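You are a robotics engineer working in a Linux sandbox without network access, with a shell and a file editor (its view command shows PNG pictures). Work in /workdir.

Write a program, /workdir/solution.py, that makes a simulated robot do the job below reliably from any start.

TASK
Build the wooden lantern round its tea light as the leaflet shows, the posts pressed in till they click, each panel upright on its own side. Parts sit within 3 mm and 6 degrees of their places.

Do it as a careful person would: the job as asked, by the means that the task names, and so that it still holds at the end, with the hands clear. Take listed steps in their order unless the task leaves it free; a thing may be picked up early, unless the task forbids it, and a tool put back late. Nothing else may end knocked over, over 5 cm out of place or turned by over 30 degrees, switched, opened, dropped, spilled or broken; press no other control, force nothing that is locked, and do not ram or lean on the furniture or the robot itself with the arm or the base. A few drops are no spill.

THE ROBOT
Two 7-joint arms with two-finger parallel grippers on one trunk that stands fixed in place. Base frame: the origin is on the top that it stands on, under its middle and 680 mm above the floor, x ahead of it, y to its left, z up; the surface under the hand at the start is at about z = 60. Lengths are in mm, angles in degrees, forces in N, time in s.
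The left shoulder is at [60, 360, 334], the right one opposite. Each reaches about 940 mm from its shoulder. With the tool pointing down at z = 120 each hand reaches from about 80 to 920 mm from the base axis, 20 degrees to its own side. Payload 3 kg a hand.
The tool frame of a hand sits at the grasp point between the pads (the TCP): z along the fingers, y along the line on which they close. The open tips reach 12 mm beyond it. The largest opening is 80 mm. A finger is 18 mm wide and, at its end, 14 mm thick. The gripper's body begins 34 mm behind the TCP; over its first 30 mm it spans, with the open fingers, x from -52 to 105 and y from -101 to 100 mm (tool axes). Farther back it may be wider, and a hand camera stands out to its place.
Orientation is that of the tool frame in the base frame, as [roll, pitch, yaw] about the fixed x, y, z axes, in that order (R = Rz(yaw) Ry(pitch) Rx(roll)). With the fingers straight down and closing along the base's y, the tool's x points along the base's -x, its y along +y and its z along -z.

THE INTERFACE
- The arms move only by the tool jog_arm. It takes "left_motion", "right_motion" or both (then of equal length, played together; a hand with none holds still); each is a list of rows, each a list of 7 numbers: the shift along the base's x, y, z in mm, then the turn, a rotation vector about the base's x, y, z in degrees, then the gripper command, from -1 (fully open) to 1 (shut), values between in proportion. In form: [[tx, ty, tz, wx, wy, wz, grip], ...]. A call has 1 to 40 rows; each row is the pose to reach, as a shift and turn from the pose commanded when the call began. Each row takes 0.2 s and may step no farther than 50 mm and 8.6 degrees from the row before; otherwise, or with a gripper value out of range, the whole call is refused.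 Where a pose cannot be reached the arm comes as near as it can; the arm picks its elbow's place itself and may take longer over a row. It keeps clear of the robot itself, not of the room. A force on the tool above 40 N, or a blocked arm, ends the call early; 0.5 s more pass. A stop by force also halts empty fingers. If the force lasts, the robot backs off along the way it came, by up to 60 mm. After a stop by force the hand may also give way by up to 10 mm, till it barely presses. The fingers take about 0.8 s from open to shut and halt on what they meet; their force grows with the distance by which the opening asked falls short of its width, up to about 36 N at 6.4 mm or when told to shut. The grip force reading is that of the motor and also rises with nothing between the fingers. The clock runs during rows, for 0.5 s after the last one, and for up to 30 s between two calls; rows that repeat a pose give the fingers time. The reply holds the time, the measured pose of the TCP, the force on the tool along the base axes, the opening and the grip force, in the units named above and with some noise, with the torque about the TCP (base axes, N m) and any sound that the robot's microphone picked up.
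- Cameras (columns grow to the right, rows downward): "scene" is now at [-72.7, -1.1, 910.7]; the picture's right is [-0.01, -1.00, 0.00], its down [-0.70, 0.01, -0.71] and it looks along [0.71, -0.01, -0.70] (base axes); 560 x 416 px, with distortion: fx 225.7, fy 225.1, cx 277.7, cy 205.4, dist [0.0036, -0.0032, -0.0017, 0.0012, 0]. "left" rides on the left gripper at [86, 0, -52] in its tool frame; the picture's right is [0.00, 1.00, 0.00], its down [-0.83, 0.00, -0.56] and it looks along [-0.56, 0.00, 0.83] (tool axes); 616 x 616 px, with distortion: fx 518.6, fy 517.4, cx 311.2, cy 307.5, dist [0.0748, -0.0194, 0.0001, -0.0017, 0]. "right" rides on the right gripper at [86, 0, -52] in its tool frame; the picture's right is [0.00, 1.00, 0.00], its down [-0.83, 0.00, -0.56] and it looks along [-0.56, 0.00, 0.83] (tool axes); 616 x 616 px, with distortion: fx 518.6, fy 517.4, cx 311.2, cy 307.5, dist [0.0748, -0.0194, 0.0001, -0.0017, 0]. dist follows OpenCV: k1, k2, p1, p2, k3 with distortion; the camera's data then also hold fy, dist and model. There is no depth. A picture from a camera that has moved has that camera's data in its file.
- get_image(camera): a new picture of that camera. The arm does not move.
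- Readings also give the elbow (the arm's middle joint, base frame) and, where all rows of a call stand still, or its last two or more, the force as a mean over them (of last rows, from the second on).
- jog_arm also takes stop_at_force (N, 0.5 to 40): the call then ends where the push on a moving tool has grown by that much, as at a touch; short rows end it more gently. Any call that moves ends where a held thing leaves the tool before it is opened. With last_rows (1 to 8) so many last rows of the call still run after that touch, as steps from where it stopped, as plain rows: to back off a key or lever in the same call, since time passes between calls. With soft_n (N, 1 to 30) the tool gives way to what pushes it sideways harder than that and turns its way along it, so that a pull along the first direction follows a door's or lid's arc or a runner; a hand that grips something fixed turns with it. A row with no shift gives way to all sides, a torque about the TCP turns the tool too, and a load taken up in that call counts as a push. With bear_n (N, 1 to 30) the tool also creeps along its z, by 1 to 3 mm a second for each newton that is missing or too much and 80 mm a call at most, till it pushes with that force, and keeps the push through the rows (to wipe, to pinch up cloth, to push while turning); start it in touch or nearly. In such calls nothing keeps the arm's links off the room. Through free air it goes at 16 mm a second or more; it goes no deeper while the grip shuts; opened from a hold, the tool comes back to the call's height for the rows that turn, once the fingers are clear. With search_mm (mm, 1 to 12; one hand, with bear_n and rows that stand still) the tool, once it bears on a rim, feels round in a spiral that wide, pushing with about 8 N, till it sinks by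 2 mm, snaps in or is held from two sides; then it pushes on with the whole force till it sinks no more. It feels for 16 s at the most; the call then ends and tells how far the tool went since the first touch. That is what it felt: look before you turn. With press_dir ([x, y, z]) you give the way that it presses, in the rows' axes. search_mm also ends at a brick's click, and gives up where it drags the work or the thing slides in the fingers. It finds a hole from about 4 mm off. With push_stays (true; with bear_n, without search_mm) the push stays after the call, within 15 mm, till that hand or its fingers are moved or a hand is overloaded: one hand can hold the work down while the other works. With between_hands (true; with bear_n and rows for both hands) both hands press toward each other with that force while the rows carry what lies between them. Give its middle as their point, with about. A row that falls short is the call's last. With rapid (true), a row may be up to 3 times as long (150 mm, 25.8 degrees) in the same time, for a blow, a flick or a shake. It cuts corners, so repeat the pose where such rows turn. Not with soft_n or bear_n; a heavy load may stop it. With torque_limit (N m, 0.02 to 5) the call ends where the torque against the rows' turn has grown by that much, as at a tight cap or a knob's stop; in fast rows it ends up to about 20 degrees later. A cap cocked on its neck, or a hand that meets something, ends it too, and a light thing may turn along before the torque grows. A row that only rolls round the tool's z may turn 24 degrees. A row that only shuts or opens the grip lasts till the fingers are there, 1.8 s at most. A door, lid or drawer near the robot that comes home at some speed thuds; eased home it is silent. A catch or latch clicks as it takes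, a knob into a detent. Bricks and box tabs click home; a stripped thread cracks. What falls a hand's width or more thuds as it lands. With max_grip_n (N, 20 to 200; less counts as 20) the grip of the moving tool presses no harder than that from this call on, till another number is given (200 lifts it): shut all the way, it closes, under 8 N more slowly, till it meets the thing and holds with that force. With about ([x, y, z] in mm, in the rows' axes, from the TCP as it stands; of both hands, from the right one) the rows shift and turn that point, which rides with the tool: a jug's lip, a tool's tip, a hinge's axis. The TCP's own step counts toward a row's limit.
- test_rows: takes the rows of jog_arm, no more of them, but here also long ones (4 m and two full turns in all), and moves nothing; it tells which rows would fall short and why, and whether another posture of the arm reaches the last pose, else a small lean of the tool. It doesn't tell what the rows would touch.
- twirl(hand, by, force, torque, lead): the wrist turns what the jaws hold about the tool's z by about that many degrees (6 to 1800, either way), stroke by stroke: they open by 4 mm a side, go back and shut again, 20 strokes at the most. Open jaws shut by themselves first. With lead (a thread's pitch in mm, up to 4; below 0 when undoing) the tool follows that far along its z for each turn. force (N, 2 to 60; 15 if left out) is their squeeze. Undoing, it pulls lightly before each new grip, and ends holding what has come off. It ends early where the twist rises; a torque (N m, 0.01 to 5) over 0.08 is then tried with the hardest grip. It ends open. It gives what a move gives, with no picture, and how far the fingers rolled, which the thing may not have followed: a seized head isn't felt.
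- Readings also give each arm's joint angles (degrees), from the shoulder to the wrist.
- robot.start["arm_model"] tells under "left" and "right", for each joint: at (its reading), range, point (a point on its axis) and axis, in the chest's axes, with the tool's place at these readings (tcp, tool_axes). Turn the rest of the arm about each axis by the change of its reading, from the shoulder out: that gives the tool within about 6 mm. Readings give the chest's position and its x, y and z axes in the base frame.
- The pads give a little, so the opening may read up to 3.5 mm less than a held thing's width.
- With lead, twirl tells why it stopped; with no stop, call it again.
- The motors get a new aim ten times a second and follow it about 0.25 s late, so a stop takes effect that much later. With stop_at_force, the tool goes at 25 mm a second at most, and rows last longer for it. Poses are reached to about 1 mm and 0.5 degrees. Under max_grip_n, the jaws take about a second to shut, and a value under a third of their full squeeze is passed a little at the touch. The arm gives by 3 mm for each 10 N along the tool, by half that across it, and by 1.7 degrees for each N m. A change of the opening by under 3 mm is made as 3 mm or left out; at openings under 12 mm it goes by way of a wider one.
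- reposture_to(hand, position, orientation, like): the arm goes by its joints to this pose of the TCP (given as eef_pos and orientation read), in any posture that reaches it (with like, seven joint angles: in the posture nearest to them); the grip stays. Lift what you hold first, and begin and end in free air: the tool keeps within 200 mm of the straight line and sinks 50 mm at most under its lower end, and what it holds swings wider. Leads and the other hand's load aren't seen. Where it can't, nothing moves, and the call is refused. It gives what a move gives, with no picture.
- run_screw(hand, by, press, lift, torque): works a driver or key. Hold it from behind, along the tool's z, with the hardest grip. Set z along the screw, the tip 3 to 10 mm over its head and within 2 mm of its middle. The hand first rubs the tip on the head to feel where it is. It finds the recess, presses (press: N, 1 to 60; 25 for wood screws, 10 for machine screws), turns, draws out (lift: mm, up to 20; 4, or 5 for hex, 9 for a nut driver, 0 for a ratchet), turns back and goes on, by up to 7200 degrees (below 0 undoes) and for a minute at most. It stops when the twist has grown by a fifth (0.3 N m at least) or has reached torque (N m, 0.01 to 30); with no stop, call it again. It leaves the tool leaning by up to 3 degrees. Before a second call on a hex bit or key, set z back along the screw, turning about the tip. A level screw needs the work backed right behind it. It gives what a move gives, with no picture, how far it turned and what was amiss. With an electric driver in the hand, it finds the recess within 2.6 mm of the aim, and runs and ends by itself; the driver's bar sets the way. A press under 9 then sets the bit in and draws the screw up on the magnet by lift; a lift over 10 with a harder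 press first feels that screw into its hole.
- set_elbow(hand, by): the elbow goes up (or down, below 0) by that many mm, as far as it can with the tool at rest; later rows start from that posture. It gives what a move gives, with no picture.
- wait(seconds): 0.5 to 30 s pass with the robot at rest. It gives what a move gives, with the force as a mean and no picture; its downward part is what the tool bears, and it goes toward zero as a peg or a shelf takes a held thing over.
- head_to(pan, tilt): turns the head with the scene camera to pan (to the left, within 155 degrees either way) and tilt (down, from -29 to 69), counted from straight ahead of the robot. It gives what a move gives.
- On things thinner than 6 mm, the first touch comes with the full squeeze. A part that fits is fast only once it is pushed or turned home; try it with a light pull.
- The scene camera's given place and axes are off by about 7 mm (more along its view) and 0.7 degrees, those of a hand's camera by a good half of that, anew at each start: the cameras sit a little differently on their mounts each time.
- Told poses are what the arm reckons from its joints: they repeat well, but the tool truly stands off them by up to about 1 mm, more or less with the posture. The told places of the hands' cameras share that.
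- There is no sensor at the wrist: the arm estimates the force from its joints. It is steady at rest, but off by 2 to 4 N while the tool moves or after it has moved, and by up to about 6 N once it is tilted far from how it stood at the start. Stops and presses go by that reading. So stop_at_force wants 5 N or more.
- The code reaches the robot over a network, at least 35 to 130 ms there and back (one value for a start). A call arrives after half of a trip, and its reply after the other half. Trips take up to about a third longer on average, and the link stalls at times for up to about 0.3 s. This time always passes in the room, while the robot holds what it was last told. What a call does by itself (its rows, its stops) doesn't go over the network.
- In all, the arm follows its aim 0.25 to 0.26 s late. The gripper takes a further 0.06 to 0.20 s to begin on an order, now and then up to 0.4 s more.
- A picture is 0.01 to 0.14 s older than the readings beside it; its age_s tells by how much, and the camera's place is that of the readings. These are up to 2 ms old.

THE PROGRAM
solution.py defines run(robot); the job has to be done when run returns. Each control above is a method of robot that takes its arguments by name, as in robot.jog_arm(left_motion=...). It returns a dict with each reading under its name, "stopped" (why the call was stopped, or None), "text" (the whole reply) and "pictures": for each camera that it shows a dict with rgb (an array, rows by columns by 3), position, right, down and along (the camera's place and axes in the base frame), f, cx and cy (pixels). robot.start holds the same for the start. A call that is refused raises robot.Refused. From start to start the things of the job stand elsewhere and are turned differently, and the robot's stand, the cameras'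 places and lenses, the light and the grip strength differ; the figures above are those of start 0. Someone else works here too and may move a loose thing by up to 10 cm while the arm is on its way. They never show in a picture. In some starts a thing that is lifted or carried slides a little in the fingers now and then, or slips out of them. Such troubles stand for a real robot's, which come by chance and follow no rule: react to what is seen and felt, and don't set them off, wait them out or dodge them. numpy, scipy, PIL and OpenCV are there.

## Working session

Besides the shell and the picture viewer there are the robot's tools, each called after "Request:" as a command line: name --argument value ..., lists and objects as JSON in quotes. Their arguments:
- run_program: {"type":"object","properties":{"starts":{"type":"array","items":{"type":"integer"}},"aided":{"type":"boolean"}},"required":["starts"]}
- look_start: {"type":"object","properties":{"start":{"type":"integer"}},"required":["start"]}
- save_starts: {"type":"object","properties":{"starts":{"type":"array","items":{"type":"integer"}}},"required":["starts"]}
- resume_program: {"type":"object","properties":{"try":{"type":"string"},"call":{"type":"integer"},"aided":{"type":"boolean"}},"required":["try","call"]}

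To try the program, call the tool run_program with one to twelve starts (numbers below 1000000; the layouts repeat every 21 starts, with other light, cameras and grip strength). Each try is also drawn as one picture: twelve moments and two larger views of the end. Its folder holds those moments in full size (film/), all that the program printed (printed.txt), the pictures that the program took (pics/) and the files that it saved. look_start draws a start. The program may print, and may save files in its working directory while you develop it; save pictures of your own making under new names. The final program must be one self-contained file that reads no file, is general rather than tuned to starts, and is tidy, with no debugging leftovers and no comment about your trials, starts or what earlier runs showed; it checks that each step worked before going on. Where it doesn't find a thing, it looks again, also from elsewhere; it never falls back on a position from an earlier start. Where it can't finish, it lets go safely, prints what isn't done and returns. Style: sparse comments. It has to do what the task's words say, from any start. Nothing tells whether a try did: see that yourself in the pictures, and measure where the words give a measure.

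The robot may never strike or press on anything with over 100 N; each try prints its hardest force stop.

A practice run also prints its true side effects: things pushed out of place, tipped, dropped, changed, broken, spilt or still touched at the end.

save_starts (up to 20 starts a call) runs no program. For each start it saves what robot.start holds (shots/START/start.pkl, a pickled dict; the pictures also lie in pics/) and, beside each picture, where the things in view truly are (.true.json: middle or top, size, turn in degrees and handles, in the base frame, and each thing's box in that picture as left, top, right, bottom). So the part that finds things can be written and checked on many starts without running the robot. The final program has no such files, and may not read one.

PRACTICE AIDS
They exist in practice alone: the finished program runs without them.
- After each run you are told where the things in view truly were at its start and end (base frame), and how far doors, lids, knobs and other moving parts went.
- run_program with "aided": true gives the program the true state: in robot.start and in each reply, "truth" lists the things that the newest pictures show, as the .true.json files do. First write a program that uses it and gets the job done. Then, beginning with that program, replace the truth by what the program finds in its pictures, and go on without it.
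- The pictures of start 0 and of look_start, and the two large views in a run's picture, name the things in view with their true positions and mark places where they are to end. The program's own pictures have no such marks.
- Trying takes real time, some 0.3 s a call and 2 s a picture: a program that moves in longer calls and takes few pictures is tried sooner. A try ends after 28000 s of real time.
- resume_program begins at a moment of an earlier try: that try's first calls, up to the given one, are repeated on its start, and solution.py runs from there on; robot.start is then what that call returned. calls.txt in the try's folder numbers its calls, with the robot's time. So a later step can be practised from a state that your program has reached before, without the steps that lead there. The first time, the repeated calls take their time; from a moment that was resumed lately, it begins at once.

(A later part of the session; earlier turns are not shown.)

```bash
cd /workdir && cat src/f_motion.py src/g_job.py
```

```text
# ---------------------------------------------------------------- moving the arms

def boxes_between(*corners):
    low, high = np.array(corners[::2], float), np.array(corners[1::2], float)
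    return np.c_[(low + high) / 2, (high - low) / 2]


HAND_BODY = boxes_between((-33, -102, -115), (33, 102, -34), (-53, -28, -115), (106, 28, -34))
MAST = np.array([[0, 0, 20, 62], [0, 0, 90, 62], [0, 0, 160, 55], *[[-30, 0, z, 45] for z in range(220, 900, 60)]])


def finger_boxes(opening):
    inner = opening / 2
    return boxes_between((-9.5, inner, -10), (9.5, inner + 15, 11.5), (-9.5, -inner - 15, -10), (9.5, -inner, 11.5),
                         (-11, inner + 1, -34), (11, inner + 27, -10), (-11, -inner - 27, -34), (11, -inner - 1, -10))


class Obstacles:
    """All that one arm has to keep clear of."""

    def __init__(self, arm, things, other_q):
        other = arm.other.chain
        self.chain, self.floor = arm.chain, arm.world.z
        self.cloud = np.vstack([[[-500.0, 0, 0]]] + [apply(thing.T, thing.shape.cloud) for thing in things])
        self.tree = cKDTree(self.cloud)
        column = self.chain.link_of == 0
        hand = apply(other.forward(other_q[None])[0], [[0, -60, -70], [0, 60, -70], [55, 0, -65], [0, 0, -10]])
        self.balls = np.vstack([MAST[:, :3], other.spheres(other_q[None])[0], hand, self.chain.balls[column]])
        self.radii = np.r_[MAST[:, 3], other.radii, [60] * 4, self.chain.radii[column]]

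    def from_boxes(self, tools, boxes):
        """For each tool pose and each box that rides on the tool: the gap to the nearest obstacle, up to 60 mm."""
        centres, radii = np.vstack([self.cloud, self.balls]), np.r_[np.zeros(len(self.cloud)), self.radii]
        low, high = (boxes[:, :3] - boxes[:, 3:]).min(0) - 60, (boxes[:, :3] + boxes[:, 3:]).max(0) + 60
        gaps = np.minimum(60, tools[:, 2, :3] @ boxes[:, :3].T - np.abs(tools[:, 2, :3]) @ boxes[:, 3:].T
                          + tools[:, 2, 3:] - self.floor)
        for gap, T in zip(gaps, tools):
            local = (centres - T[:3, 3]) @ T[:3, :3]
            near = ((local > low - radii[:, None]) & (local < high + radii[:, None])).all(1)
            outside = np.maximum(np.abs(local[near, None] - boxes[:, :3]) - boxes[:, 3:], 0)
            gap[:] = np.minimum(gap, (norm(outside, axis=2) - radii[near, None]).min(0, initial=60))
        return gaps

    def from_arm(self, q):
        moving = self.chain.link_of > 0
        centres, radii = self.chain.spheres(q)[:, moving], self.chain.radii[moving]
        gaps = np.minimum(self.tree.query(centres, distance_upper_bound=130)[0], centres[..., 2] - self.floor)
        robot = norm(centres[:, :, None] - self.balls, axis=3) - self.radii
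        robot[:, self.chain.link_of[moving] < 4, -4:] = np.inf
        return (np.minimum(gaps, robot.min(2)) - radii).min(1)

    def stations(self, path, opening):
        """For each of many paths, given as arrays of tool poses: its cost, and the posture to start it from."""
        shape = path[0].shape[:-2]
        path = np.array(path).reshape(len(path), -1, 4, 4)
        count = path.shape[1]
        q = np.vstack([self.chain.seeds(path[0], swivel) for swivel in (0, -40, 40)])
        cost, alive = np.repeat([0, 0.2, 0.2], count), np.arange(3 * count)
        for k, poses in enumerate(path):
            q, short = self.chain.solve(poses[alive % count], q)
            gap = self.from_arm(q)
            cost[alive] += (self.chain.strain(q) + 5 * ramp(gap, 45, 8) ** 2) / len(path) + 99 * ((short > 1) | (gap < 8))
            if k == 0:
                start = q.copy()
            q, alive = q[cost[alive] < 15], alive[cost[alive] < 15]
            if not len(alive):
                break
        best = cost.reshape(3, count).argmin(0) * count + np.arange(count)
        cost, start = cost[best], start[best]
        boxes = np.vstack([HAND_BODY, finger_boxes(opening)])
        for k in np.nonzero(cost < 15)[0]:
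            gaps = self.from_boxes(path[:, k], boxes).min(0)
            body, fingers = gaps[:2].min(), gaps[2:].min()
            cost[k] += 3 * ramp(body, 16, 3) ** 2 + 2 * ramp(fingers, 4, 0) + 99 * (body < 3 or fingers < 0.8)
        return np.where(cost < 15, cost, np.inf).reshape(shape), start.reshape(*shape, 7)


class Link:
    """The robot, with its newest readings."""

    def __init__(self, robot):
        self.robot, self.reply, self.clicks = robot, robot.start, 0

    def call(self, name, **arguments):
        try:
            self.reply = getattr(self.robot, name)(**arguments)
        except self.robot.Refused as refusal:
            raise Trouble(f"{name} was refused: {refusal}") from refusal
        self.clicks += any(word in str(self.reply.get("heard")) for word in ("snap", "click"))
        return self.reply


class Arm:
    def __init__(self, link, hand, world):
        self.link, self.hand, self.world = link, hand, world
        self.chain = Chain(link.reply, hand)
        self.side = np.sign(self.chain.shoulder[1])
        self.mount, self.squeeze = np.zeros(6), -1.0
        self.home = self.posture(pose([412, self.side * 607, 480], axes=DOWN))
        self.other = self.load = self.grip = self.hold = None

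    @property
    def tool(self):
        return tool_reading(self.link.reply, self.hand)

    @property
    def q(self):
        return np.array(self.link.reply[self.hand + "_joint angles"], float)

    @property
    def width(self):
        return self.link.reply[self.hand + "_width"]

    @property
    def force(self):
        return np.array(self.link.reply[self.hand + "_ft_force"])

    def obstacles(self, *left_out):
        """What will be in the way once the other arm is parked."""
        return Obstacles(self, self.world.but(self.load, *left_out), self.other.home)

    def boxes(self):
        boxes = [HAND_BODY, finger_boxes(self.width)]
        if self.load:
            points = apply(self.grip, self.load.shape.cloud)
            boxes.append(boxes_between(points.min(0), points.max(0)))
        return np.vstack(boxes)

    def carry(self):
        if self.load and self.width < self.hold - 2.5:
            load, self.load = self.load, None
            load.lost = True
            raise Trouble(f"the {load.kind} slipped out of the fingers")
        if self.load:
            self.load.T = self.tool @ self.grip

    def move(self, shift=(0, 0, 0), spin=(0, 0, 0), step=25.0, rest=0, **options):
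        """One straight move; gives by how much it fell short."""
        twist, before = np.r_[shift, spin].astype(float), self.tool
        n = int(np.clip(np.ceil(max(norm(shift) / step, norm(spin) / 5)), 1, 40 - rest))
        rows = [[*(twist * min(k / n, 1)).round(3).tolist(), self.squeeze] for k in range(1, n + 1 + rest)]
        self.link.call("jog_arm", **{self.hand + "_motion": rows}, **options)
        self.carry()
        return offset(self.tool, nudged(before, twist))

    def go(self, goal, within=1.0, **options):
        """Moves through free air till the tool reads this near to the goal."""
        for _ in range(3):
            miss = offset(self.tool, goal)
            if norm(miss[:3]) < within and norm(miss[3:]) < within / 2:
                return
            short = self.move(miss[:3], miss[3:], **options)
            if self.link.reply["stopped"] or norm(short[:3]) > 5:
                raise Trouble(f"the {self.hand} hand did not get through: {self.link.reply['stopped']}")

    def open(self, opening):
        self.squeeze = 1 - opening / 40
        if abs(self.width - opening) > 1:
            self.move()

    def shut(self):
        self.squeeze = 1.0
        self.move(rest=2)

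    def look(self):
        self.link.call("wait", seconds=0.5)
        self.carry()
        picture = self.link.robot.get_image(camera=self.hand)["pictures"][self.hand]
        return View(picture, self.tool, self.width, self.mount)

    def swing(self, q):
        """Goes by the joints, in pieces where the tool would stray far from a straight line."""
        tools = self.chain.forward(np.linspace(self.q, q, 15))
        at, goal = tools[:, :3, 3], tools[-1]
        if norm(at - np.linspace(at[0], at[-1], 15), axis=1).max() > 120 or at[:, 2].min() < at[[0, -1], 2].min() - 30:
            self.swing((self.q + q) / 2)
            return self.swing(q)
        if np.abs(q - self.q).max() < 1:
            return
        try:
            angles = Rotation.from_matrix(goal[:3, :3]).as_euler("xyz", degrees=True)
            self.link.call("reposture_to", hand=self.hand, position=goal[:3, 3].tolist(), orientation=angles.tolist(),
                           like=q.tolist())
        except Trouble:
            for T in tools[2::3]:
                self.go(T, 3)
        self.carry()
        if self.link.reply["stopped"]:
            raise Trouble(f"the {self.hand} arm was stopped: {self.link.reply['stopped']}")

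    def travel(self, goal):
        """Goes to a posture by the first way that is clear of everything, else by the clearest."""
        chain, boxes, start = self.chain, self.boxes(), self.q
        obstacles = Obstacles(self, self.world.but(self.load), self.other.q)

        def gaps(q):
            return np.minimum(obstacles.from_boxes(chain.forward(q), boxes).min(1), obstacles.from_arm(q))

        def raised(q, height, inward):
            T = chain.forward(q[None])[0]
            lift = max(0, self.world.z + height - T[2, 3]) * Z + inward * (chain.shoulder - T[:3, 3]) * [1, 1, 0]
            q, short = chain.solve(shifted(T, lift)[None], q[None])
            return q[0] if short[0] < 1 and chain.strain(q)[0] < 20 else None

        def up(q, height):
            return next((p for p in (raised(q, height, f) for f in (0, 0.05, 0.12, 0.25)) if p is not None), q)

        routes = [[goal]]
        for height in (220, 280, 350, 430):
            a, b = up(start, height), up(goal, height)
            middle = (a + b) / 2
            middle[1:6] = -15, 0, 115, 0, 80
            middle[0] = (a[0] + a[2] + b[0] + b[2]) / 2
            routes += [[a, goal], [b, goal], [a, b, goal], [a, middle, b, goal]]
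        needed, best = min(28, gaps(np.array([start, goal])).min() - 2), (-np.inf, None)
        for route in routes:
            legs = [np.linspace(a, b, 2 + int(np.abs(b - a).max() / 4)) for a, b in zip([start] + route, route)]
            best = max(best, (gaps(np.vstack(legs)).min(), route), key=lambda pair: pair[0])
            if best[0] >= needed:
                break
        if best[0] < min(needed, 8):
            raise Trouble(f"no clear way for the {self.hand} arm")
        for q in best[1]:
            self.swing(q)

    def rise(self):
        """Goes straight up till the hand and its load are above the parts."""
        boxes, T = self.boxes(), self.tool
        lowest = (T[2, 3] + boxes[:, :3] @ T[2, :3] - boxes[:, 3:] @ np.abs(T[2, :3])).min()
        if lowest < self.world.z + 130:
            self.move(Z * (self.world.z + 140 - lowest))

    def posture(self, T):
        return self.chain.solve(T[None], self.chain.seeds(T[None], 0), 40)[0][0]

    def park(self):
        if np.abs(self.q - self.home).max() > 8:
            self.travel(self.home)

    def look_at(self, point, distance, unlike=()):
        """Takes a picture of a point, with the hand turned and placed unlike it was for the given views."""
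        self.other.park()
        tools = []
        for yaw, pitch, roll in itertools.product(range(0, 360, 30), (0, 17, 34), (0, -22, 22)):
            R = turn(Z * yaw) @ DOWN @ turn(Y * pitch) @ turn(X * roll)
            tools.append(pose(point - R @ (CAMERA[:3, 3] + distance * CAMERA[:3, 2]), axes=R))
        tools, obstacles = np.array(tools), self.obstacles()
        cost, q = obstacles.stations([tools], self.width)
        cost += 3 * (1 + (tools @ CAMERA)[:, 2, 2]) + np.abs(q - self.q).max(1) / 200
        cost += 6 * ramp(obstacles.from_boxes(tools, self.boxes()).min(1), 50, 15)
        for view in unlike:
            cost += 4 * ramp(tools[:, :3, 1] @ view.tool[:3, 1], 0, 1) + 1.5 * ramp(tools[:, :3, 2] @ view.tool[:3, 2], 0.85, 1)
        if not np.isfinite(cost.min()):
            raise Trouble(f"the {self.hand} hand cannot get a view there")
        self.travel(q[cost.argmin()])
        return self.look()


# ---------------------------------------------------------------- planning the steps

Handling = collections.namedtuple("Handling", "height width opening turns yaws tilts entry")
HANDLING = {
    "base": Handling(16.5, 0, 0, 4, (0,), (0, 10, 20, 30), 0),
    "tea light": Handling(18.5, 37, 56, 12, (0,), (0, 10, 20, 28, 36), 4),
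    "post": Handling(89, 18, 38, 4, (0,), (0, 10, 20, 30, 40), 8),
    "roof": Handling(24, 24, 46, 4, (0, 30, 60), (0, 12, 24), 8),
    **{name: Handling(82, 4, 24, 2, (0,), (0, 9, 18), 90) for name in PANELS},
}
SEATS = {
    "tea light": [pose(Z * RECESS_FLOOR)],
    "post": [pose([*corner, BASE_TOP - TENON]) for corner in CORNERS],
    "roof": [pose(Z * (BASE_TOP - TENON + POST_BODY_TOP))],
    **{name: [pose(turn(Z * a) @ [PITCH, 0, BASE_TOP], a + 90) for a in (0, 90, 180, 270)] for name in PANELS},
}
PRESS_SPOTS = [pose(yaw=a) @ pose([40, 0, BASE_TOP]) for a in range(0, 360, 45)]
STEPS = ("tea light", *["post"] * 4, *PANELS, "roof")
SIDE_FROM_FIR = {"fir": 0, "house": 1, "heart": 2, "star": 3}  # anticlockwise, seen from above
STANDOFF = 110.0

Plan = collections.namedtuple("Plan", "cost arm thing grip q seat")


@functools.cache
def turnings(kind):
    n = HANDLING[kind].turns
    return np.array([pose(yaw=360 * k / n) for k in range(n)])


@functools.cache
def grips(kind):
    """Tool poses in the part's frame, and a cost for the tilt of each."""
    how = HANDLING[kind]
    cases = list(itertools.product(how.yaws, sorted({sign * tilt for tilt in how.tilts for sign in (1, -1)})))
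    return (np.array([pose(Z * how.height, axes=turn(Z * yaw) @ DOWN @ turn(Y * tilt)) for yaw, tilt in cases]),
            np.array([abs(tilt) / 8 for _, tilt in cases]))


def tools_at(kind, poses, options):
    """The tool's pose for each grip, each pose of the part and each of its turnings."""
    return np.array(poses)[:, None] @ turnings(kind) @ options[:, None, None]


def approach(goals):
    return [goals @ pose(-Z * back) for back in (STANDOFF, 45, 0)]


def hover_height(kind):
    """How high above its seat a part arrives."""
    return max(HANDLING[kind].entry + 35, 130 - SEATS[kind][0][2, 3])


def argmin(cost):
    return np.unravel_index(cost.argmin(), cost.shape)


class Planner:
    def __init__(self, world, arms, lantern):
        self.world, self.arms, self.lantern = world, arms, lantern
        self.fitted, self.setbacks = [], collections.Counter()

    @property
    def todo(self):
        return STEPS[len(self.fitted):]

    def pick_costs(self, arm, things):
        kind = things[0].kind
        options, tilt_costs = grips(kind)
        goals = tools_at(kind, [thing.T for thing in things], options)
        cost, q = arm.obstacles().stations(approach(goals) + [shifted(goals, Z * 50)], HANDLING[kind].opening)
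        return cost + tilt_costs[:, None, None] + 2 * self.setbacks[arm.hand, kind], q

    def place_costs(self, arm, kind, seats, options, *left_out):
        goals = tools_at(kind, seats, options)
        path = [shifted(goals, Z * f * hover_height(kind)) for f in (1, 0.4, 0)]
        return arm.obstacles(*left_out).stations(path, HANDLING[kind].width + 14)

    def open_seats(self, kind):
        sides = dict(self.fitted)
        if kind in PANELS and "fir" in sides:
            return [(sides["fir"] + SIDE_FROM_FIR[kind]) % 4]
        return [k for k in range(len(SEATS[kind])) if (kind, k) not in self.fitted]

    def outlook(self, sites):
        """What the steps to come would cost, for each site of the lantern and each side that the fir may take."""
        total = np.zeros((len(sites), 4))
        for kind in dict.fromkeys(self.todo):
            things, indices = self.world.all(kind), self.open_seats(kind)
            seats = [site @ SEATS[kind][k] for site in sites for k in indices]
            cost = np.full(len(seats), 100.0 if kind == self.todo[0] else 20.0)
            for arm in self.arms if things else ():
                picks = self.pick_costs(arm, things)[0].min((1, 2))
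                usable = picks < min(picks.min() + 6, np.inf)
                if usable.any():
                    places = self.place_costs(arm, kind, seats, grips(kind)[0][usable], self.lantern, *things)[0]
                    cost = np.minimum(cost, (picks[usable, None] + places.min(2)).min(0))
            cost = cost.reshape(len(sites), -1)
            if kind in PANELS and len(indices) == 4:
                total += np.roll(cost, -SIDE_FROM_FIR[kind], 1)
            else:
                total += cost.sum(1, keepdims=True)
        return total

    def next_seats(self):
        kind = self.todo[0]
        return [self.outlook([self.lantern.T])[0].argmin()] if kind == "fir" else self.open_seats(kind)

    def plan(self):
        """The best way to fetch the next part; of several seats, the most awkward one is filled first."""
        kind, indices = self.todo[0], self.next_seats()
        things, options = self.world.all(kind), grips(kind)[0]
        seats, plans = [self.lantern.T @ SEATS[kind][k] for k in indices], collections.defaultdict(list)
        for arm in self.arms:
            picks, q = self.pick_costs(arm, things)
            picks += np.abs(q - arm.q).max(3) / 400
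            places = self.place_costs(arm, kind, seats, options, *things[:kind != "post"])[0].min(2)
            for index, place in zip(indices, places.T):
                cost = picks + place[:, None, None]
                g, t, s = argmin(cost)
                plans[index].append(Plan(cost.min(), arm, things[t], turnings(kind)[s] @ options[g], q[g, t, s], index))
        best = [min(rivals, key=lambda plan: plan.cost) for rivals in plans.values()]
        return max(best, key=lambda plan: plan.cost if np.isfinite(plan.cost) else -1)

    def sites(self, may_turn):
        """Places that the lantern can slide to in a straight line and that lie well for one arm or both."""
        here, others = self.lantern.T, self.world.but(self.lantern)
        cloud = np.vstack([apply(thing.T, thing.shape.cloud) for thing in others]
                          + [level(circle(r, c), self.world.z) for r, c in self.feet()])
        low = cloud[cloud[:, 2] < self.world.z + 130]
        tall = cKDTree(np.vstack([cloud[cloud[:, 2] > self.world.z + 100, :2], MAST[:1, :2]]))
        table = Delaunay([thing.at[:2] for thing in [*others, self.lantern] if abs(thing.at[1]) < AREA[1][1]])
        steps = np.arange(-300, 301, 15.0)
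        points = self.lantern.at + lattice(steps, steps, [0])
        points = np.vstack([self.lantern.at, points[table.find_simplex(points[:, :2]) >= 0]])
        reach = np.array([norm((points - arm.chain.shoulder)[:, :2], axis=1) for arm in self.arms])
        strain = (ramp(reach, 560, 900) + ramp(reach, 400, 150)) * 3 + ramp(tall.query(points[:, :2])[0], 240, 80)
        strain += norm(points - self.lantern.at, axis=1) / 1000

        def room(T):
            return np.abs(apply(inv(T), low)[:, :2]).max(1).min()

        def clear(site):
            way = offset(here, site)
            return all(room(nudged(here, way * f)) > min(66, room(here) - 1) for f in np.linspace(1, 0.05, 20))

        sites = []
        for spin, ranking in itertools.product((0, -22, 22, -45, 45) if may_turn else (0,), (strain.max(0), *strain)):
            chosen = []
            for point in points[ranking.argsort()]:
                site = pose(point, yaw_of(here) + spin)
                if all(norm(offset(site, other)) > 20 for other in sites + chosen) and clear(site):
                    chosen.append(site)
                    if len(chosen) == (2 if may_turn else 4):
                        break
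            sites += chosen
        return sites

    def feet(self):
        return [(MAST[0, 3], MAST[0, :2])] + [(130, arm.chain.shoulder[:2]) for arm in self.arms]

    def plan_slide(self):
        """A better site for the lantern, and how to hold it by a part, or press on the bare base, to slide it there."""
        kind = self.fitted[-1][0] if self.fitted else "base"
        spots = [SEATS[kind][k] for name, k in self.fitted if name == kind] or PRESS_SPOTS
        handles = [Thing(kind, self.lantern.T @ spot) for spot in spots]
        sites = [self.lantern.T] + self.sites(len(self.fitted) > 1)
        outlook = self.outlook(sites).min(1)
        note('sites', [(*site[:2, 3].round(), round(yaw_of(site)), cost) for site, cost in sorted(zip(sites, outlook), key=lambda p: p[1])[:6]], outlook[0], len(sites))
        options, picks = grips(kind)[0], [self.pick_costs(arm, handles) for arm in self.arms]
        goals = tools_at(kind, [handle.T for handle in handles], options)
        for k in outlook.argsort():
            if outlook[k] > outlook[0] - 3:
                break
            way = offset(self.lantern.T, sites[k])
            path = approach(goals) + [nudged(self.lantern.T, way * f) @ inv(self.lantern.T) @ goals for f in (0.25, 0.5, 0.75, 1)]
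            cost = np.array([pick + arm.obstacles(self.lantern).stations(path + [shifted(path[-1], Z * 60)], HANDLING[kind].opening)[0]
                             for arm, (pick, _) in zip(self.arms, picks)])
            a, g, t, s = argmin(cost)
            if np.isfinite(cost.min()):
                return Plan(cost.min(), self.arms[a], handles[t], turnings(kind)[s] @ options[g], picks[a][1][g, t, s], sites[k])
        return None
```

```bash
cd /workdir && cat src/h_job.py src/z_dev.py
```

```text
# ---------------------------------------------------------------- the job

class Job:
    def __init__(self, robot):
        self.link, self.world = Link(robot), World()
        self.arms = left, right = [Arm(self.link, hand, self.world) for hand in HANDS]
        left.other, right.other = right, left
        self.lantern = self.planner = self.seat = self.origin = None

    @property
    def carrier(self):
        return next((arm for arm in self.arms if arm.load), None)

    def first_views(self):
        for arm in self.arms:
            arm.squeeze = -0.5
        self.link.call("jog_arm", **{arm.hand + "_motion": [[0, 0, (480 - arm.tool[2, 3]) * k / 10, 0, 0, 0, arm.squeeze]
                                                            for k in range(1, 11)] for arm in self.arms})
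        views = []
        for arm in self.arms:
            arm.other.park()
            for x, y, z, pitch in (250, 170, 560, 30), (470, 170, 580, 34), (560, 170, 530, 10), (400, 560, 680, 20):
                R = DOWN @ turn(Y * pitch)
                arm.travel(arm.posture(pose([x, arm.side * y, z] - R @ CAMERA[:3, 3], axes=R)))
                views.append(arm.look())
            align_on_fingers(views[-4:])
        return views

    def survey(self):
        world, views = self.world, self.first_views()
        world.find_table(views)
        for attempt in range(4):
            world.things = [Thing(kind, pose()) for kind in KIT]
            for thing in world.things:
                thing.lost = True
            world.find_lost(views)
            world.z += calibrate(views, world.but())
            note('table', world.z, [a.mount for a in self.arms])
            if attempt and all(len(world.all(kind)) == STEPS.count(kind) for kind in STEPS) and world.all("base"):
                break
            found = [thing.at for thing in world.but() if thing.kind != "leaflet"] or [[500, 0, world.z]]
            for arm in self.arms[::-1]:
                for _ in range(2):
                    point = np.mean(found, 0) * [1, 0, 0] + [0, arm.side * (60 + 70 * attempt), world.z + 20]
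                    views.append(arm.look_at(point, 400, [view for view in views if view.mount is arm.mount][3:]))
            world.z += calibrate(views, world.but())
        world.things = [thing for thing in world.things if not thing.lost or thing.kind in STEPS]
        for t in world.things: note(t.kind, t.at, yaw_of(t.T), t.lost)
        keep('survey', views, world.things)
        if not world.all("base"):
            raise Trouble("the base was not found")
        self.lantern = world.all("base")[0]
        self.planner = Planner(world, self.arms, self.lantern)

    def look_round(self):
        """Looks for what is no longer where it was, first near its last place and then all over the table."""
        world, needed = self.world, (self.lantern.kind, *self.planner.todo[:1])
        for reach in 130, 260, None:
            lost = sorted((thing for thing in world.things if thing.lost), key=lambda thing: thing.kind not in needed)
            if not lost or reach != 130 and lost[0].kind not in needed:
                return
            point, views = np.r_[np.clip(lost[0].at[:2], *AREA), world.z], []
            arm = self.carrier or max(self.arms, key=lambda arm: arm.side * point[1])
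            for k in range(3):
                aside = 0 if reach == 130 else turn(Z * (120 * k + 60 * (reach is None))) @ X * 150
                views.append(arm.look_at(np.clip(point + aside, [200, -400, -999], [850, 400, 999]), 400, views))
            world.review(views)
            world.find_lost(views, reach)
            keep('round', views, world.but())

    def grasp(self, plan, part_of=None):
        arm, thing, how = plan.arm, plan.thing, HANDLING[plan.thing.kind]
        target, within, views = part_of or thing, inv((part_of or thing).T) @ thing.T, []
        arm.other.park()
        arm.open(how.opening)
        arm.travel(plan.q)
        for back, shift in (STANDOFF, 6), (60, 2), (28, 1.5):
            arm.go(target.T @ within @ plan.grip @ pose(-Z * back), 2)
            views.append(arm.look())
            keep('pick', views[-1:], [target], self.world.things)
            self.world.track(views, target, shift, shift)
        thing.T = target.T @ within
        arm.go(thing.T @ plan.grip, 0.6, stop_at_force=10)
        arm.shut()
        if abs(arm.width - how.width) > 2.5:
            target.lost = True
            raise Trouble(f"the {thing.kind} is not between the fingers")

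    def pick(self, plan):
        arm, thing = plan.arm, plan.thing
        self.grasp(plan)
        nominal = inv(plan.grip)
        error = offset(nominal, inv(arm.tool) @ thing.T) * [1, 0, 1, 0, 1, 0]
        arm.load, arm.grip, arm.hold = thing, nudged(nominal, error), arm.width
        self.seat, self.origin = plan.seat, thing.T
        arm.move(Z * 50)

    def slide_lantern(self):
        plan = self.planner.plan_slide()
        if plan:
            arm, lantern = plan.arm, self.lantern
            way = offset(lantern.T, plan.seat)
            note('=== slide', arm.hand, plan.cost, way, turn_of(plan.grip[:3, :3] @ DOWN))
            self.grasp(plan, lantern)
            grip = inv(arm.tool) @ lantern.T
            if self.planner.fitted:
                arm.move(way[:3], way[3:], step=8, about=(lantern.at - arm.tool[:3, 3]).tolist(), stop_at_force=15)
            else:
                arm.move(-Z * 7, step=2)
                arm.move(way[:3], step=5, bear_n=8, press_dir=[0, 0, -1])
                arm.move(Z * 10)
            lantern.T = pose([*(arm.tool @ grip)[:2, 3], lantern.at[2]], yaw_of(arm.tool @ grip))
            arm.open(HANDLING[plan.thing.kind].width + 14)
            arm.rise()
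            views = [arm.look()]
            lantern.lost = not self.world.find(views, lantern, 45, 0.5)
            self.world.track(views, lantern, 2, 2)

    def check_grip(self, arm, view):
        """Finds how the part sits in the fingers."""
        load, others = arm.load, self.world.but()
        nominal, axes = load.T, arm.tool[:3, :3]
        if load.kind == "roof":
            snap([view], load, others, flat_twists(1.5, 5))
        for spread in [3, 1, 3, 1, 3, 1], [0.4, 0.2, 0.3, 0.15, 0.2, 0.15 if load.kind != "roof" else 3]:
            fit([view], load, others, spread, axes, (6, 4, 3, 2, 1.5, 1.2), nominal)
            note('load', offset(arm.grip, inv(arm.tool) @ load.T), match([view], load, others))
        arm.grip = inv(arm.tool) @ load.T

    def place(self, arm):
        thing, lantern = arm.load, self.lantern
        kind, how = thing.kind, HANDLING[thing.kind]
        seat = SEATS[kind][self.seat]
        cost, q = self.planner.place_costs(arm, kind, [lantern.T @ seat], inv(arm.grip)[None])
        cost += np.abs(q - arm.q).max(3) / 400
        if not np.isfinite(cost.min()):
            self.put_back(arm)
            raise Trouble(f"the {kind} cannot be brought to its seat as it is held")
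        turned = seat @ turnings(kind)[cost.argmin()]
        arm.travel(q[argmin(cost)])
        for height, shift in (hover_height(kind), 6), (how.entry + 16, 2), (how.entry + 3, 1), (how.entry + 3, 0):
            arm.go(shifted(lantern.T @ turned @ inv(arm.grip), Z * height), 0.45 if shift < 2 else 1.5)
            if shift:
                view = arm.look()
                keep('place', [view], [lantern, thing], self.world.things)
                self.world.track([view], lantern, shift, shift)
                self.check_grip(arm, view)
        note('before', offset(thing.T, lantern.T @ turned))
        clicks = self.link.clicks
        self.insert(arm, (lantern.T @ seat)[2, 3])
        arm.load = None
        arm.open(how.width + 14)
        if kind == "post" and self.link.clicks == clicks:
            self.press_on_top(arm, thing)
        arm.move(Z * 60)
        self.confirm(arm, thing, seat)

    def insert(self, arm, level):
        thing, entry, lag, clicks = arm.load, HANDLING[arm.load.kind].entry, 0, self.link.clicks

        def height():
            return thing.at[2] - level

        for _ in range(4):
            lag -= arm.move(-2 * Z)[2]
            if lag > 2:
                break
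        note('entry', lag, height(), arm.force)
        if lag > 2 and height() > 2:
            arm.move(rest=2, bear_n=10, search_mm=4, press_dir=[0, 0, -1])
            note('searched', height(), arm.force)
            if height() > entry - 2:
                raise Trouble(f"the {thing.kind} did not enter")
        if height() > 8:
            arm.move(-Z * (height() - 3), step=5, stop_at_force=12)
        arm.move(-Z * min(height() + 1.5, 8), step=1.5)
        while thing.kind == "post" and self.link.clicks == clicks and arm.force[2] < 34 and height() > -4:
            arm.move(-3 * Z, step=1.5)
            note('push', height(), arm.force)
            if self.link.reply["stopped"]:
                break
        depth = height()
        note('seated', depth, arm.force, self.link.clicks - clicks)
        if arm.force[2] > 8:
            arm.move(Z * (arm.force[2] - 5) / 2.5)
        if depth > (4 if thing.kind == "post" else 2):
            raise Trouble(f"the {thing.kind} did not go all the way down")

    def press_on_top(self, arm, post):
        clicks = self.link.clicks
        arm.move(Z * 40)
        arm.shut()
        top = apply(post.T, Z * POST_LENGTH)
        arm.go(pose(top + 8 * Z - 12 * arm.tool[:3, 2], axes=arm.tool[:3, :3]))
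        arm.move(-Z * 16, step=2)
        for _ in range(6):
            if self.link.clicks > clicks or self.link.reply["stopped"]:
                break
            arm.move(-Z * 4, step=2)
        note('top press', arm.force, self.link.clicks - clicks)
        arm.move(Z * 25)
        arm.open(32)

    def confirm(self, arm, thing, seat):
        """Counts the part as fitted once a picture shows it in its seat."""
        world, lantern, views = self.world, self.lantern, [arm.look()]
        while True:
            thing.T = lantern.T @ seat
            settle(views, lantern, world.but(lantern), 4, 4)
            thing.T = lantern.T @ seat
            fit(views, thing, world.but(), [1, 1, 0.3, 0.3, 0.3, 0.5])
            share, count = match(views, thing, world.but())
            note('confirm', thing.kind, share, count, offset(lantern.T @ seat, thing.T), match(views, lantern, world.but(lantern)))
            keep('after', views[-1:], [lantern, thing], [])
            if share > GOOD and count > 15 or len(views) > 2:
                break
            views.append(arm.look_at(apply(thing.T, thing.shape.cloud.mean(0)), 260, views))
        if share < 0.45 or norm(offset(lantern.T @ seat, thing.T)[:3]) > 3:
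            thing.lost = True
            raise Trouble(f"the {thing.kind} does not show in its seat")
        world.things.remove(thing)
        lantern.kind, lantern.shape = "lantern", lantern.shape.joined(thing.shape, seat, thing.kind != "tea light")
        self.planner.fitted.append((thing.kind, self.seat))

    def put_back(self, arm):
        """Sets the part down where it was taken from."""
        thing = arm.load
        cost, q = self.planner.place_costs(arm, thing.kind, [self.origin], inv(arm.grip)[None])
        goal = self.origin @ turnings(thing.kind)[cost.argmin()] @ inv(arm.grip)
        arm.travel(q[argmin(cost)])
        arm.go(shifted(goal, Z * 25))
        arm.move(-Z * 26, step=4, stop_at_force=6)
        arm.load = None
        arm.open(HANDLING[thing.kind].width + 14)
        arm.rise()

    def step(self, attempt):
        planner, kind = self.planner, self.planner.todo[0]
        self.look_round()
        if self.lantern.lost or not self.world.all(kind):
            raise Trouble(f"the {'base' if self.lantern.lost else kind} was not found")
        if not self.carrier:
            plan = planner.plan()
            if plan.cost > 8 or not attempt and len(planner.fitted) in (1, 5) and self.awkward():
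                self.slide_lantern()
                plan = planner.plan()
            note('=== plan', kind, plan.cost, plan.arm.hand, plan.seat, plan.q, turn_of(plan.grip[:3, :3] @ DOWN))
            if not np.isfinite(plan.cost):
                raise Trouble(f"neither arm can fit the {kind}")
            planner.setbacks[plan.arm.hand, kind] += attempt > 1
            self.pick(plan)
        self.place(self.carrier)

    def awkward(self):
        outlook = self.planner.outlook([self.lantern.T]).min()
        note('outlook', outlook)
        return outlook > 2 * len(self.planner.todo)

    def back_off(self):
        for arm in self.arms:
            if not arm.load and arm.squeeze > 0.9:
                arm.open(min(arm.width + 14, 80))
            arm.rise()

    def build(self):
        self.survey()
        while self.planner.todo:
            for attempt in range(6):
                try:
                    if attempt:
                        self.back_off()
                    self.step(attempt)
                    break
                except Trouble as trouble:
                    note('!!! TROUBLE', trouble)
                    print(f"Trying again: {trouble}.")
            else:
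                return

    def finish(self):
        for tidy in self.back_off, lambda: self.carrier and self.put_back(self.carrier), *(arm.park for arm in self.arms):
            try:
                tidy()
            except Trouble as trouble:
                print(f"While clearing away: {trouble}.")
        todo = self.planner.todo if self.planner else STEPS
        print("Not done: " + ", ".join(todo) + "." if todo else "The lantern is built.")


def run(robot):
    job = Job(robot)
    try:
        job.build()
    except Trouble as trouble:
        print(f"Stopped: {trouble}.")
    job.finish()


# ---- development only
import pickle, traceback, time, re
np.set_printoptions(precision=2, suppress=True, linewidth=200)
_LOG = open('log.txt', 'w'); _N = [0, 0]; _TRUTH = {}; _KEYS = set()
def _s(a):
    if isinstance(a, (float, np.floating)): return f'{a:.2f}'
    if isinstance(a, (list, tuple)): return '(' + ', '.join(map(_s, a)) + ')'
    return str(a)
def note(*a):
    _LOG.write(' '.join(map(_s, a)) + '\n'); _LOG.flush()
def keep(tag, views, things, others=None):
    _N[1] += 1
    def plain(t): return (t.kind, t.T.copy(), t.shape.__dict__.copy())
    d = dict(views=[(v.image.astype(np.uint8), v.focal, v.middle, v.lens, v.tool, v.mount.copy(), v.slack.copy(), v.opening) for v in views],
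             things=[plain(t) for t in things], others=[plain(t) for t in (others or []) if t not in things])
    pickle.dump(d, open(f'k{_N[1]:03d}_{tag}.pkl', 'wb')); note('   kept', f'k{_N[1]:03d}_{tag}')
_vinit = View.__init__
def _vi(self, picture, tool, opening, mount):
    _vinit(self, picture, tool, opening, mount); self.opening = opening
View.__init__ = _vi
class _Spy:
    def __init__(self, robot): self.r = robot; self.start = robot.start; self.Refused = robot.Refused; _KEYS.update(robot.start)
    def __getattr__(self, name):
        def f(**k):
            _N[0] += 1
            try: r = getattr(self.r, name)(**k)
            except self.Refused as e:
                note(f'  #{_N[0]} {name} REFUSED', str(e)[:300]); raise
            if name not in ('get_image', 'wait', 'test_rows'):
                h = k.get('hand') or ('left' if 'left_motion' in k else 'right')
                what = np.array(k[h + '_motion'][-1]) if name == 'jog_arm' else np.array(k.get('position', [0]))
                extra = np.abs(np.array(k['like']) - r[h + '_joint angles']).max().round(1) if 'like' in k else ''
                note(f'  #{_N[0]} t{r["t"]:.1f} {name[:3]} {h[0]}', what, '->', np.array(r[h + '_eef_pos']), 'F', np.array(r[h + '_ft_force']), 'w', r[h + '_width'], r[h + '_finger_force'], extra, r['stopped'] or '')
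            if set(r) - _KEYS: note('    KEYS', {k: r[k] for k in set(r) - _KEYS if k != 'pictures'}); _KEYS.update(r)
            for line in r['text'].split('\n'):
                if not re.match(r'(t|left_\w+|right_\w+|left_joint angles|right_joint angles|left_mean force|right_mean force|left joints allow.*|right joints allow.*|stops so far|chest position|chest axes|head pan, tilt|truth):', line) and name != 'get_image' and line.strip(): note('    TEXT', line[:400])
            now = {}
            for t in r.get('truth') or []:
                now.setdefault(t['name'], []).append((*t['centre'], t['yaw'], t['tilt']))
            for n, L in now.items():
                for e in L:
                    if e not in _TRUTH.get(n, []) and 'type' not in n: note('      TRUE', n, *[int(x) for x in e])
                _TRUTH[n] = (L + _TRUTH.get(n, []))[:8] if len(L) > 1 or n in ('corner post', 'panel holder', 'leaflet') else L
            return r
        return f
_run = run
def run(robot):
    t0 = time.process_time()
    try: _run(_Spy(robot))
    except Exception:
        note(traceback.format_exc()); print(traceback.format_exc()[-100:]); s = _Spy(robot); s.wait(seconds=2); [s.get_image(camera=c) for c in ('scene', 'left', 'right')]
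    note('cpu', time.process_time() - t0)
```

View /workdir/start0/pics/000_scene.png

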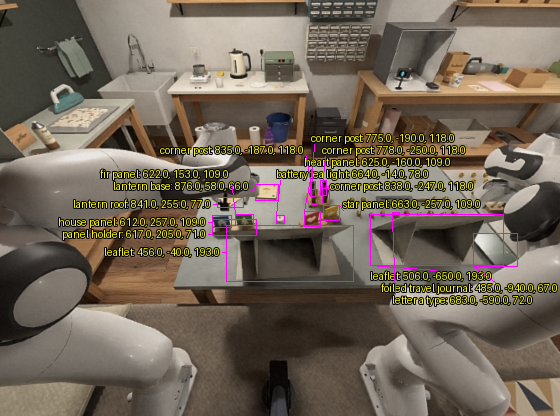

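```bash
cd /workdir && cat off.py lib.py st.py lg.sh kv.py ed.py; ls runs | tail -20; ls runs/014_start15 | head -80
```

```text
from lib import *
class Fake:
    Refused=RuntimeError
    def __init__(s,st): s.start=dict(st)
def setq(job,arm,q):
    T=arm.chain.forward(np.array(q)[None])[0]; r=job.link.reply
    r[arm.hand+'_joint angles']=list(q); r[arm.hand+'_eef_pos']=list(T[:3,3]); r[arm.hand+'_orientation']=list(S.Rotation.from_matrix(T[:3,:3]).as_euler('xyz',degrees=True))
def unplain(p):
    sh=S.Shape(0); sh.__dict__.update(p[2]); return S.Thing(p[0],p[1],sh)
def mkjob(s):
    views,M,things,st=survey(s)
    job=S.Job(Fake(st)); w=job.world
    for arm in job.arms: setq(job,arm,arm.posture(S.pose([412,arm.side*607,480],axes=S.DOWN)))
    w.z=[t for t in things if t.kind=='base'][0].at[2]
    if not any(t.kind=='leaflet' for t in things):
        for h in S.HANDS: S.align_on_fingers([v for v in views if v.mount is M[h]])
        for k in ('leaflet','post holder','panel holder','panel holder'):
            t=S.Thing(k,S.pose()); t.lost=True; w.things.append(t)
        w.find_lost(views)
    w.things+=things; job.lantern=w.all('base')[0]; job.planner=S.Planner(w,job.arms,job.lantern)
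    return job
def dry(s):
    job=mkjob(s); P=job.planner; L=job.lantern; out=[]; t0=time.time()
    print('start',s,L.at,round(S.yaw_of(L.T)),[t.kind for t in job.world.things if t.lost])
    while P.todo:
        kind=P.todo[0]; plan=P.plan()
        if plan.cost>8 or len(P.fitted) in (1,5) and job.awkward():
            t1=time.time(); sl=P.plan_slide()
            if sl: L.T=sl.seat; print('   slide before',kind,sl.arm.hand,round(sl.cost,1),L.at,round(S.yaw_of(L.T)),'cpu',round(time.time()-t1)); plan=P.plan()
            else: print('   no slide before',kind,'cpu',round(time.time()-t1))
        out.append(f'{kind}:{plan.arm.hand[0]}{plan.cost:.1f}/{S.lean_of(plan.grip@S.pose(axes=S.DOWN)):.0f}')
        if not np.isfinite(plan.cost): break
        job.world.things.remove(plan.thing); L.shape=L.shape.joined(plan.thing.shape,S.SEATS[kind][plan.seat],kind!="tea light"); P.fitted.append((kind,plan.seat))
    print('  ',' '.join(out),'cpu',round(time.time()-t0))
def load(f):
    d=pickle.load(open(f,'rb')); views=[]; mounts={}
    for im,focal,mid,lens,tool,mount,slack,op in d['views']:
        m=mounts.setdefault(tuple(mount),mount)
        v=S.View(dict(rgb=im,f=focal[0],fy=focal[1],cx=mid[0],cy=mid[1],dist=lens),tool,op,m); v.slack=slack; v.place(); views.append(v)
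    return views,[unplain(p) for p in d['things']],[unplain(p) for p in d['others']]
if __name__=='__main__':
    for s in sys.argv[1:]: dry(int(s))
import types,pickle,glob,time,sys,json,os,numpy as np,cv2
from mont import mont
np.set_printoptions(precision=2,suppress=True,linewidth=190)
S=types.ModuleType('S'); S.note=lambda *a:None; S.keep=lambda *a:None; exec(compile(''.join(open(f).read() for f in sorted(glob.glob('/workdir/src/[a-y]_*.py'))),'all','exec'),S.__dict__)
KIND={'lantern base':'base','battery tea light':'tea light','lantern roof':'roof','corner post':'post','panel holder':'panel holder','post holder':'post holder','leaflet':'leaflet',**{n+' panel':n for n in S.PANELS}}
def truth_things(tr):
    return [S.Thing(KIND[t['name']],S.pose([*t['centre'][:2],t['foot_top_z'][0]],t['yaw'])) for t in tr if t['name'] in KIND and abs(t['centre'][1])<560]
def survey(s):
    LOG,r,st=pickle.load(open(f'/workdir/runs/007_start{s}/survey.pkl','rb')); M={h:np.zeros(6) for h in S.HANDS}
    return [S.View(p,T,w,M[h]) for h,p,T,w,tr in LOG],M,truth_things(r['truth'] or LOG[0][4]),st
def draw(view,things,others=None,sc=1.5):
    im=cv2.resize(view.image.astype(np.uint8),None,fx=sc,fy=sc,interpolation=cv2.INTER_CUBIC)
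    for t in things:
        for v,e in S.sightings([view],t,others if others is not None else things):
            sn=S.Scan(v,t,e,3); m,w=sn.nearest(1.5)
            for p,k in zip(view.project(sn.points)[0],w):
                cv2.circle(im,(int(round(((p[0]+.5)*sc-.5)*16)),int(round(((p[1]+.5)*sc-.5)*16))),14,(0,255,0) if k>.5 else (255,0,255),-1,cv2.LINE_AA,4)
    return im[::-1,::-1].copy()
import sys,glob,re,os
for d in sorted(glob.glob(f'/workdir/runs/{sys.argv[1]}_start*'),key=lambda d:int(d.split('start')[-1])):
    if not os.path.exists(d+'/log.txt'): print(d,'no log'); continue
    L=open(d+'/log.txt').read().split('\n'); out=[]; call=0
    for l in L:
        m=re.match(r'  #(\d+)',l)
        if m: call=m.group(1)
        if l.startswith('=== plan'): w=l[9:].replace('tea light','tea').split(); out.append(f'{w[0][:2]}{w[2][0].upper()}{float(w[1]):.0f}')
        elif l.startswith('=== slide'): out.append('SLIDE')
        elif l.startswith('searched'): out.append('srch')
        elif l.startswith('top press'): out.append('TOP')
        elif l.startswith('!!!'): out.append(f'[#{call}{l[11:80]}]')
        elif 'REFUSED' in l: out.append(f'REF#{call}')
        elif 'Error' in l: out.append(l[:100])
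        elif l.startswith('cpu'): out.append(l.split('.')[0])
    p=open(d+'/printed.txt').read().strip().split('\n')
    print(d.split('/')[-1],' '.join(out),'|',p[-1][:80])
#!/bin/bash
# lg.sh RUN FROM TO [width]: log between call numbers, without moves
awk -v a=$2 -v b=$3 '/^  #[0-9]/{n=substr($1,2)+0} n>=a&&n<=b' runs/$1/log.txt | grep -v "kept\|KEYS" | grep -v "${5:-^  #}" | cut -c1-${4:-130}
from off import *
# kv.py out scale run:k ...
ims=[]
for a in sys.argv[3:]:
    r,k=a.split(':'); f=glob.glob(f'runs/{r}/k{int(k):03d}_*.pkl')[0]
    views,things,others=load(f)
    for v in views[:3]: ims.append(draw(v,things+others[:0],things+others,float(sys.argv[2])))
n=3 if len(ims)>4 or len(ims)==3 else 2
while len(ims)%n: ims.append(ims[0]*0)
cv2.imwrite(f'v/{sys.argv[1]}.png',np.vstack([np.hstack(ims[k:k+n]) for k in range(0,len(ims),n)])[...,::-1])
def sub(f,a,b):
    f='src/'+f; s=open(f).read(); assert s.count(a)==1,(f,a,s.count(a))
    open(f,'w').write(s.replace(a,b))
011_start5
012_start3
013_start0
013_start1
013_start10
013_start15
013_start20
013_start7
014_start0
014_start1
014_start10
014_start11
014_start12
014_start13
014_start14
014_start15
014_start16
014_start18
014_start19
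014_start7
calls.txt
film
film.png
k001_survey.pkl
k002_pick.pkl
k003_pick.pkl
k004_pick.pkl
k005_pick.pkl
k006_pick.pkl
k007_pick.pkl
k008_place.pkl
k009_place.pkl
k010_place.pkl
k011_after.pkl
k012_pick.pkl
k013_pick.pkl
k014_pick.pkl
k015_pick.pkl
k016_pick.pkl
k017_pick.pkl
k018_place.pkl
k019_place.pkl
k020_place.pkl
k021_after.pkl
k022_pick.pkl
k023_pick.pkl
k024_pick.pkl
k025_place.pkl
k026_place.pkl
k027_place.pkl
k028_after.pkl
k029_pick.pkl
k030_pick.pkl
k031_pick.pkl
k032_place.pkl
k033_place.pkl
k034_place.pkl
k035_after.pkl
k036_pick.pkl
k037_pick.pkl
k038_pick.pkl
k039_place.pkl
k040_place.pkl
k041_place.pkl
k042_after.pkl
k043_pick.pkl
k044_pick.pkl
k045_pick.pkl
k046_place.pkl
k047_place.pkl
k048_place.pkl
k049_after.pkl
k050_pick.pkl
k051_pick.pkl
k052_pick.pkl
k053_place.pkl
k054_place.pkl
k055_place.pkl
k056_after.pkl
k057_pick.pkl
k058_pick.pkl
k059_pick.pkl
k060_round.pkl
k061_pick.pkl
k062_pick.pkl
k063_pick.pkl
k064_place.pkl
k065_place.pkl
k066_place.pkl
k067_after.pkl
k068_pick.pkl
k069_pick.pkl
k070_pick.pkl
k071_round.pkl
k072_pick.pkl
k073_pick.pkl
k074_pick.pkl
k075_round.pkl
k076_pick.pkl
k077_pick.pkl
```

View /workdir/runs/014_start14/film.png

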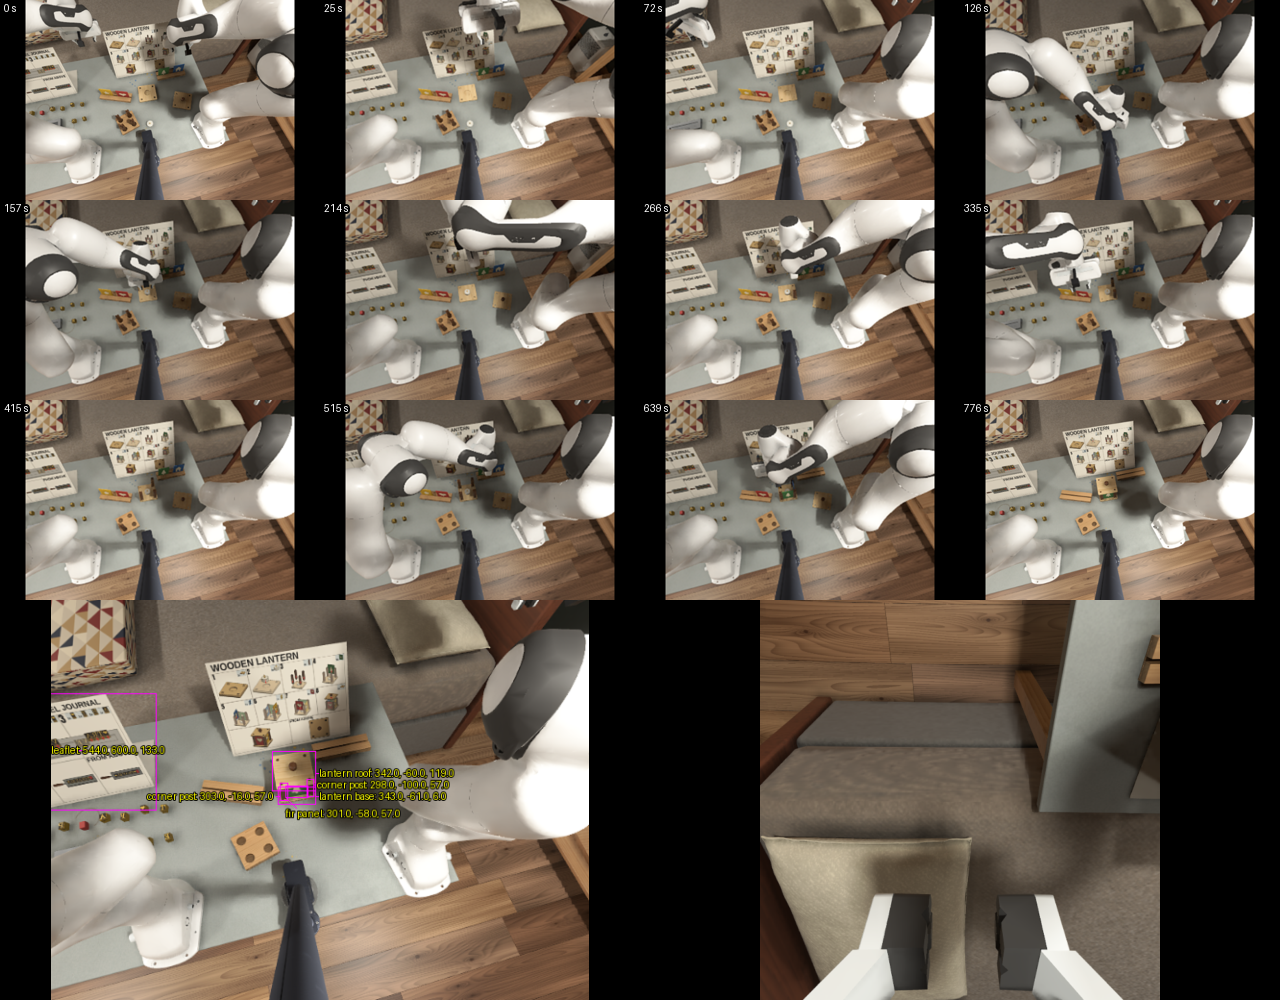

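```bash
cd /workdir && python st.py 014; cat t9.py; tail -3 runs/014_start14/log.txt; grep -c . runs/014_start14/calls.txt; tail -2 runs/014_start14/calls.txt | cut -c1-200
```

```text
014_start0 teL7 REF#56 SLIDE poR5 [#118 the lantern is not where it was] REF#124 [#135 the lantern is not where it was] [#148 the lantern is not where it was] REF#154 [#165 the lantern is not where it was] [#178 the lantern is not where it was] [#191 the lantern is not where it was] cpu 117 | Not done: post, post, post, post, fir, house, star, heart, roof.
014_start1  | 
014_start7  | 
014_start10 teR4 SLIDE poR2 srch poR2 [#169 the post slipped out of the fingers] poR2 [#220 the right hand did not get through: stopped in row 1 (right hand): t] [#255 the right hand did not get through: None] [#290 the right hand did not get through: None] [#325 the right hand did not get through: None] srch TOP [#392 the post does not show in its seat] cpu 138 | Not done: post, post, post, fir, house, star, heart, roof.
014_start11 teL2 poR2 [#103 the post slipped out of the fingers] poR2 [#134 the post is not where it was] poR2 poR4 srch poR3 [#368 the post was not found] poR3 [#402 the post is not where it was] [#431 the post was not found] [#458 the post was not found] [#485 the post was not found] [#512 the post was not found] cpu 143 | Not done: post, fir, house, star, heart, roof.
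014_start12  | 
014_start13 teL3 SLIDE [#91 the right hand did not get through: stopped in row 2 (right hand): t] poL4 [#110 the lantern is not where it was] [#122 the lantern is not where it was] [#134 the lantern is not where it was] [#146 the lantern is not where it was] [#158 the lantern is not where it was] cpu 126 | Not done: post, post, post, post, fir, house, star, heart, roof.
014_start14 teL4 poR2 srch poR1 srch poR3 [#175 the post is not where it was] poR3 srch poR3 [#232 the post is not where it was] poR3 fiL1 hoL1 stR1 heR1 roL2 srch cpu 133 | The lantern is built.
014_start15 SLIDE teR5 SLIDE poR4 srch poR2 srch poR2 poR2 srch fiL2 hoL0 stR4 [#381 the star slipped out of the fingers] stR4 heR0 [#444 the heart slipped out of the fingers] heR0 [#468 the heart slipped out of the fingers] heR0 [#494 the heart slipped out of the fingers] heL2 roL2 [#562 the roof slipped out of the fingers] roL2 cpu 144 | The lantern is built.
014_start16 SLIDE teL8 [#78 no clear way for the left arm] [#79 no clear way for the left arm] [#79 no clear way for the left arm] [#79 no clear way for the left arm] [#79 no clear way for the left arm] [#79 no clear way for the left arm] cpu 126 | Not done: tea light, post, post, post, post, fir, house, star, heart, roof.
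014_start18  | 
014_start19 teL1 [#47 the tea light is not where it was] teL1 SLIDE poR1 poR1 poR2 srch poL5 fiL0 hoR2 stR1 heR1 roL1 srch cpu 141 | The lantern is built.
from off import *
S.note=lambda *a: print(*a)
for f,kind,at in [('runs/014_start10/k025_round.pkl','post',[361,-141,60]),(sorted(glob.glob('runs/014_start11/k*_round.pkl'))[0],'post',[196,-40,60])]:
    views,things,_=load(f); w=S.World(); w.z=0.
    w.things=[t if t.kind=='lantern' else S.Thing(t.kind,t.T) for t in things]
    t=S.Thing(kind,S.pose(at)); t.fallen=t.lost=True; w.things.append(t); t0=time.time()
    print([ (S.apply(T,t.shape.middle),T[:3,2]) for T in S.fill_hue(views,kind,w.but(),np.r_[np.array(at[:2])-130,-3],np.r_[np.array(at[:2])+130,135])],time.time()-t0)
    w.find(views,t,130); w.refine_fallen(views,t); print(t.middle,t.T[:3,:3],time.time()-t0)
      TRUE leaflet 544 600 133 -90 0
  #495 t776.0 rep l [412.   607.   479.98] -> [411.9 607.4 479.8] F [-0.1 -0.7 -0.8] w 38.00 0.10 0.50 
cpu 133.13
495
494 773.8 s reposture_to
495 776.0 s reposture_to
```

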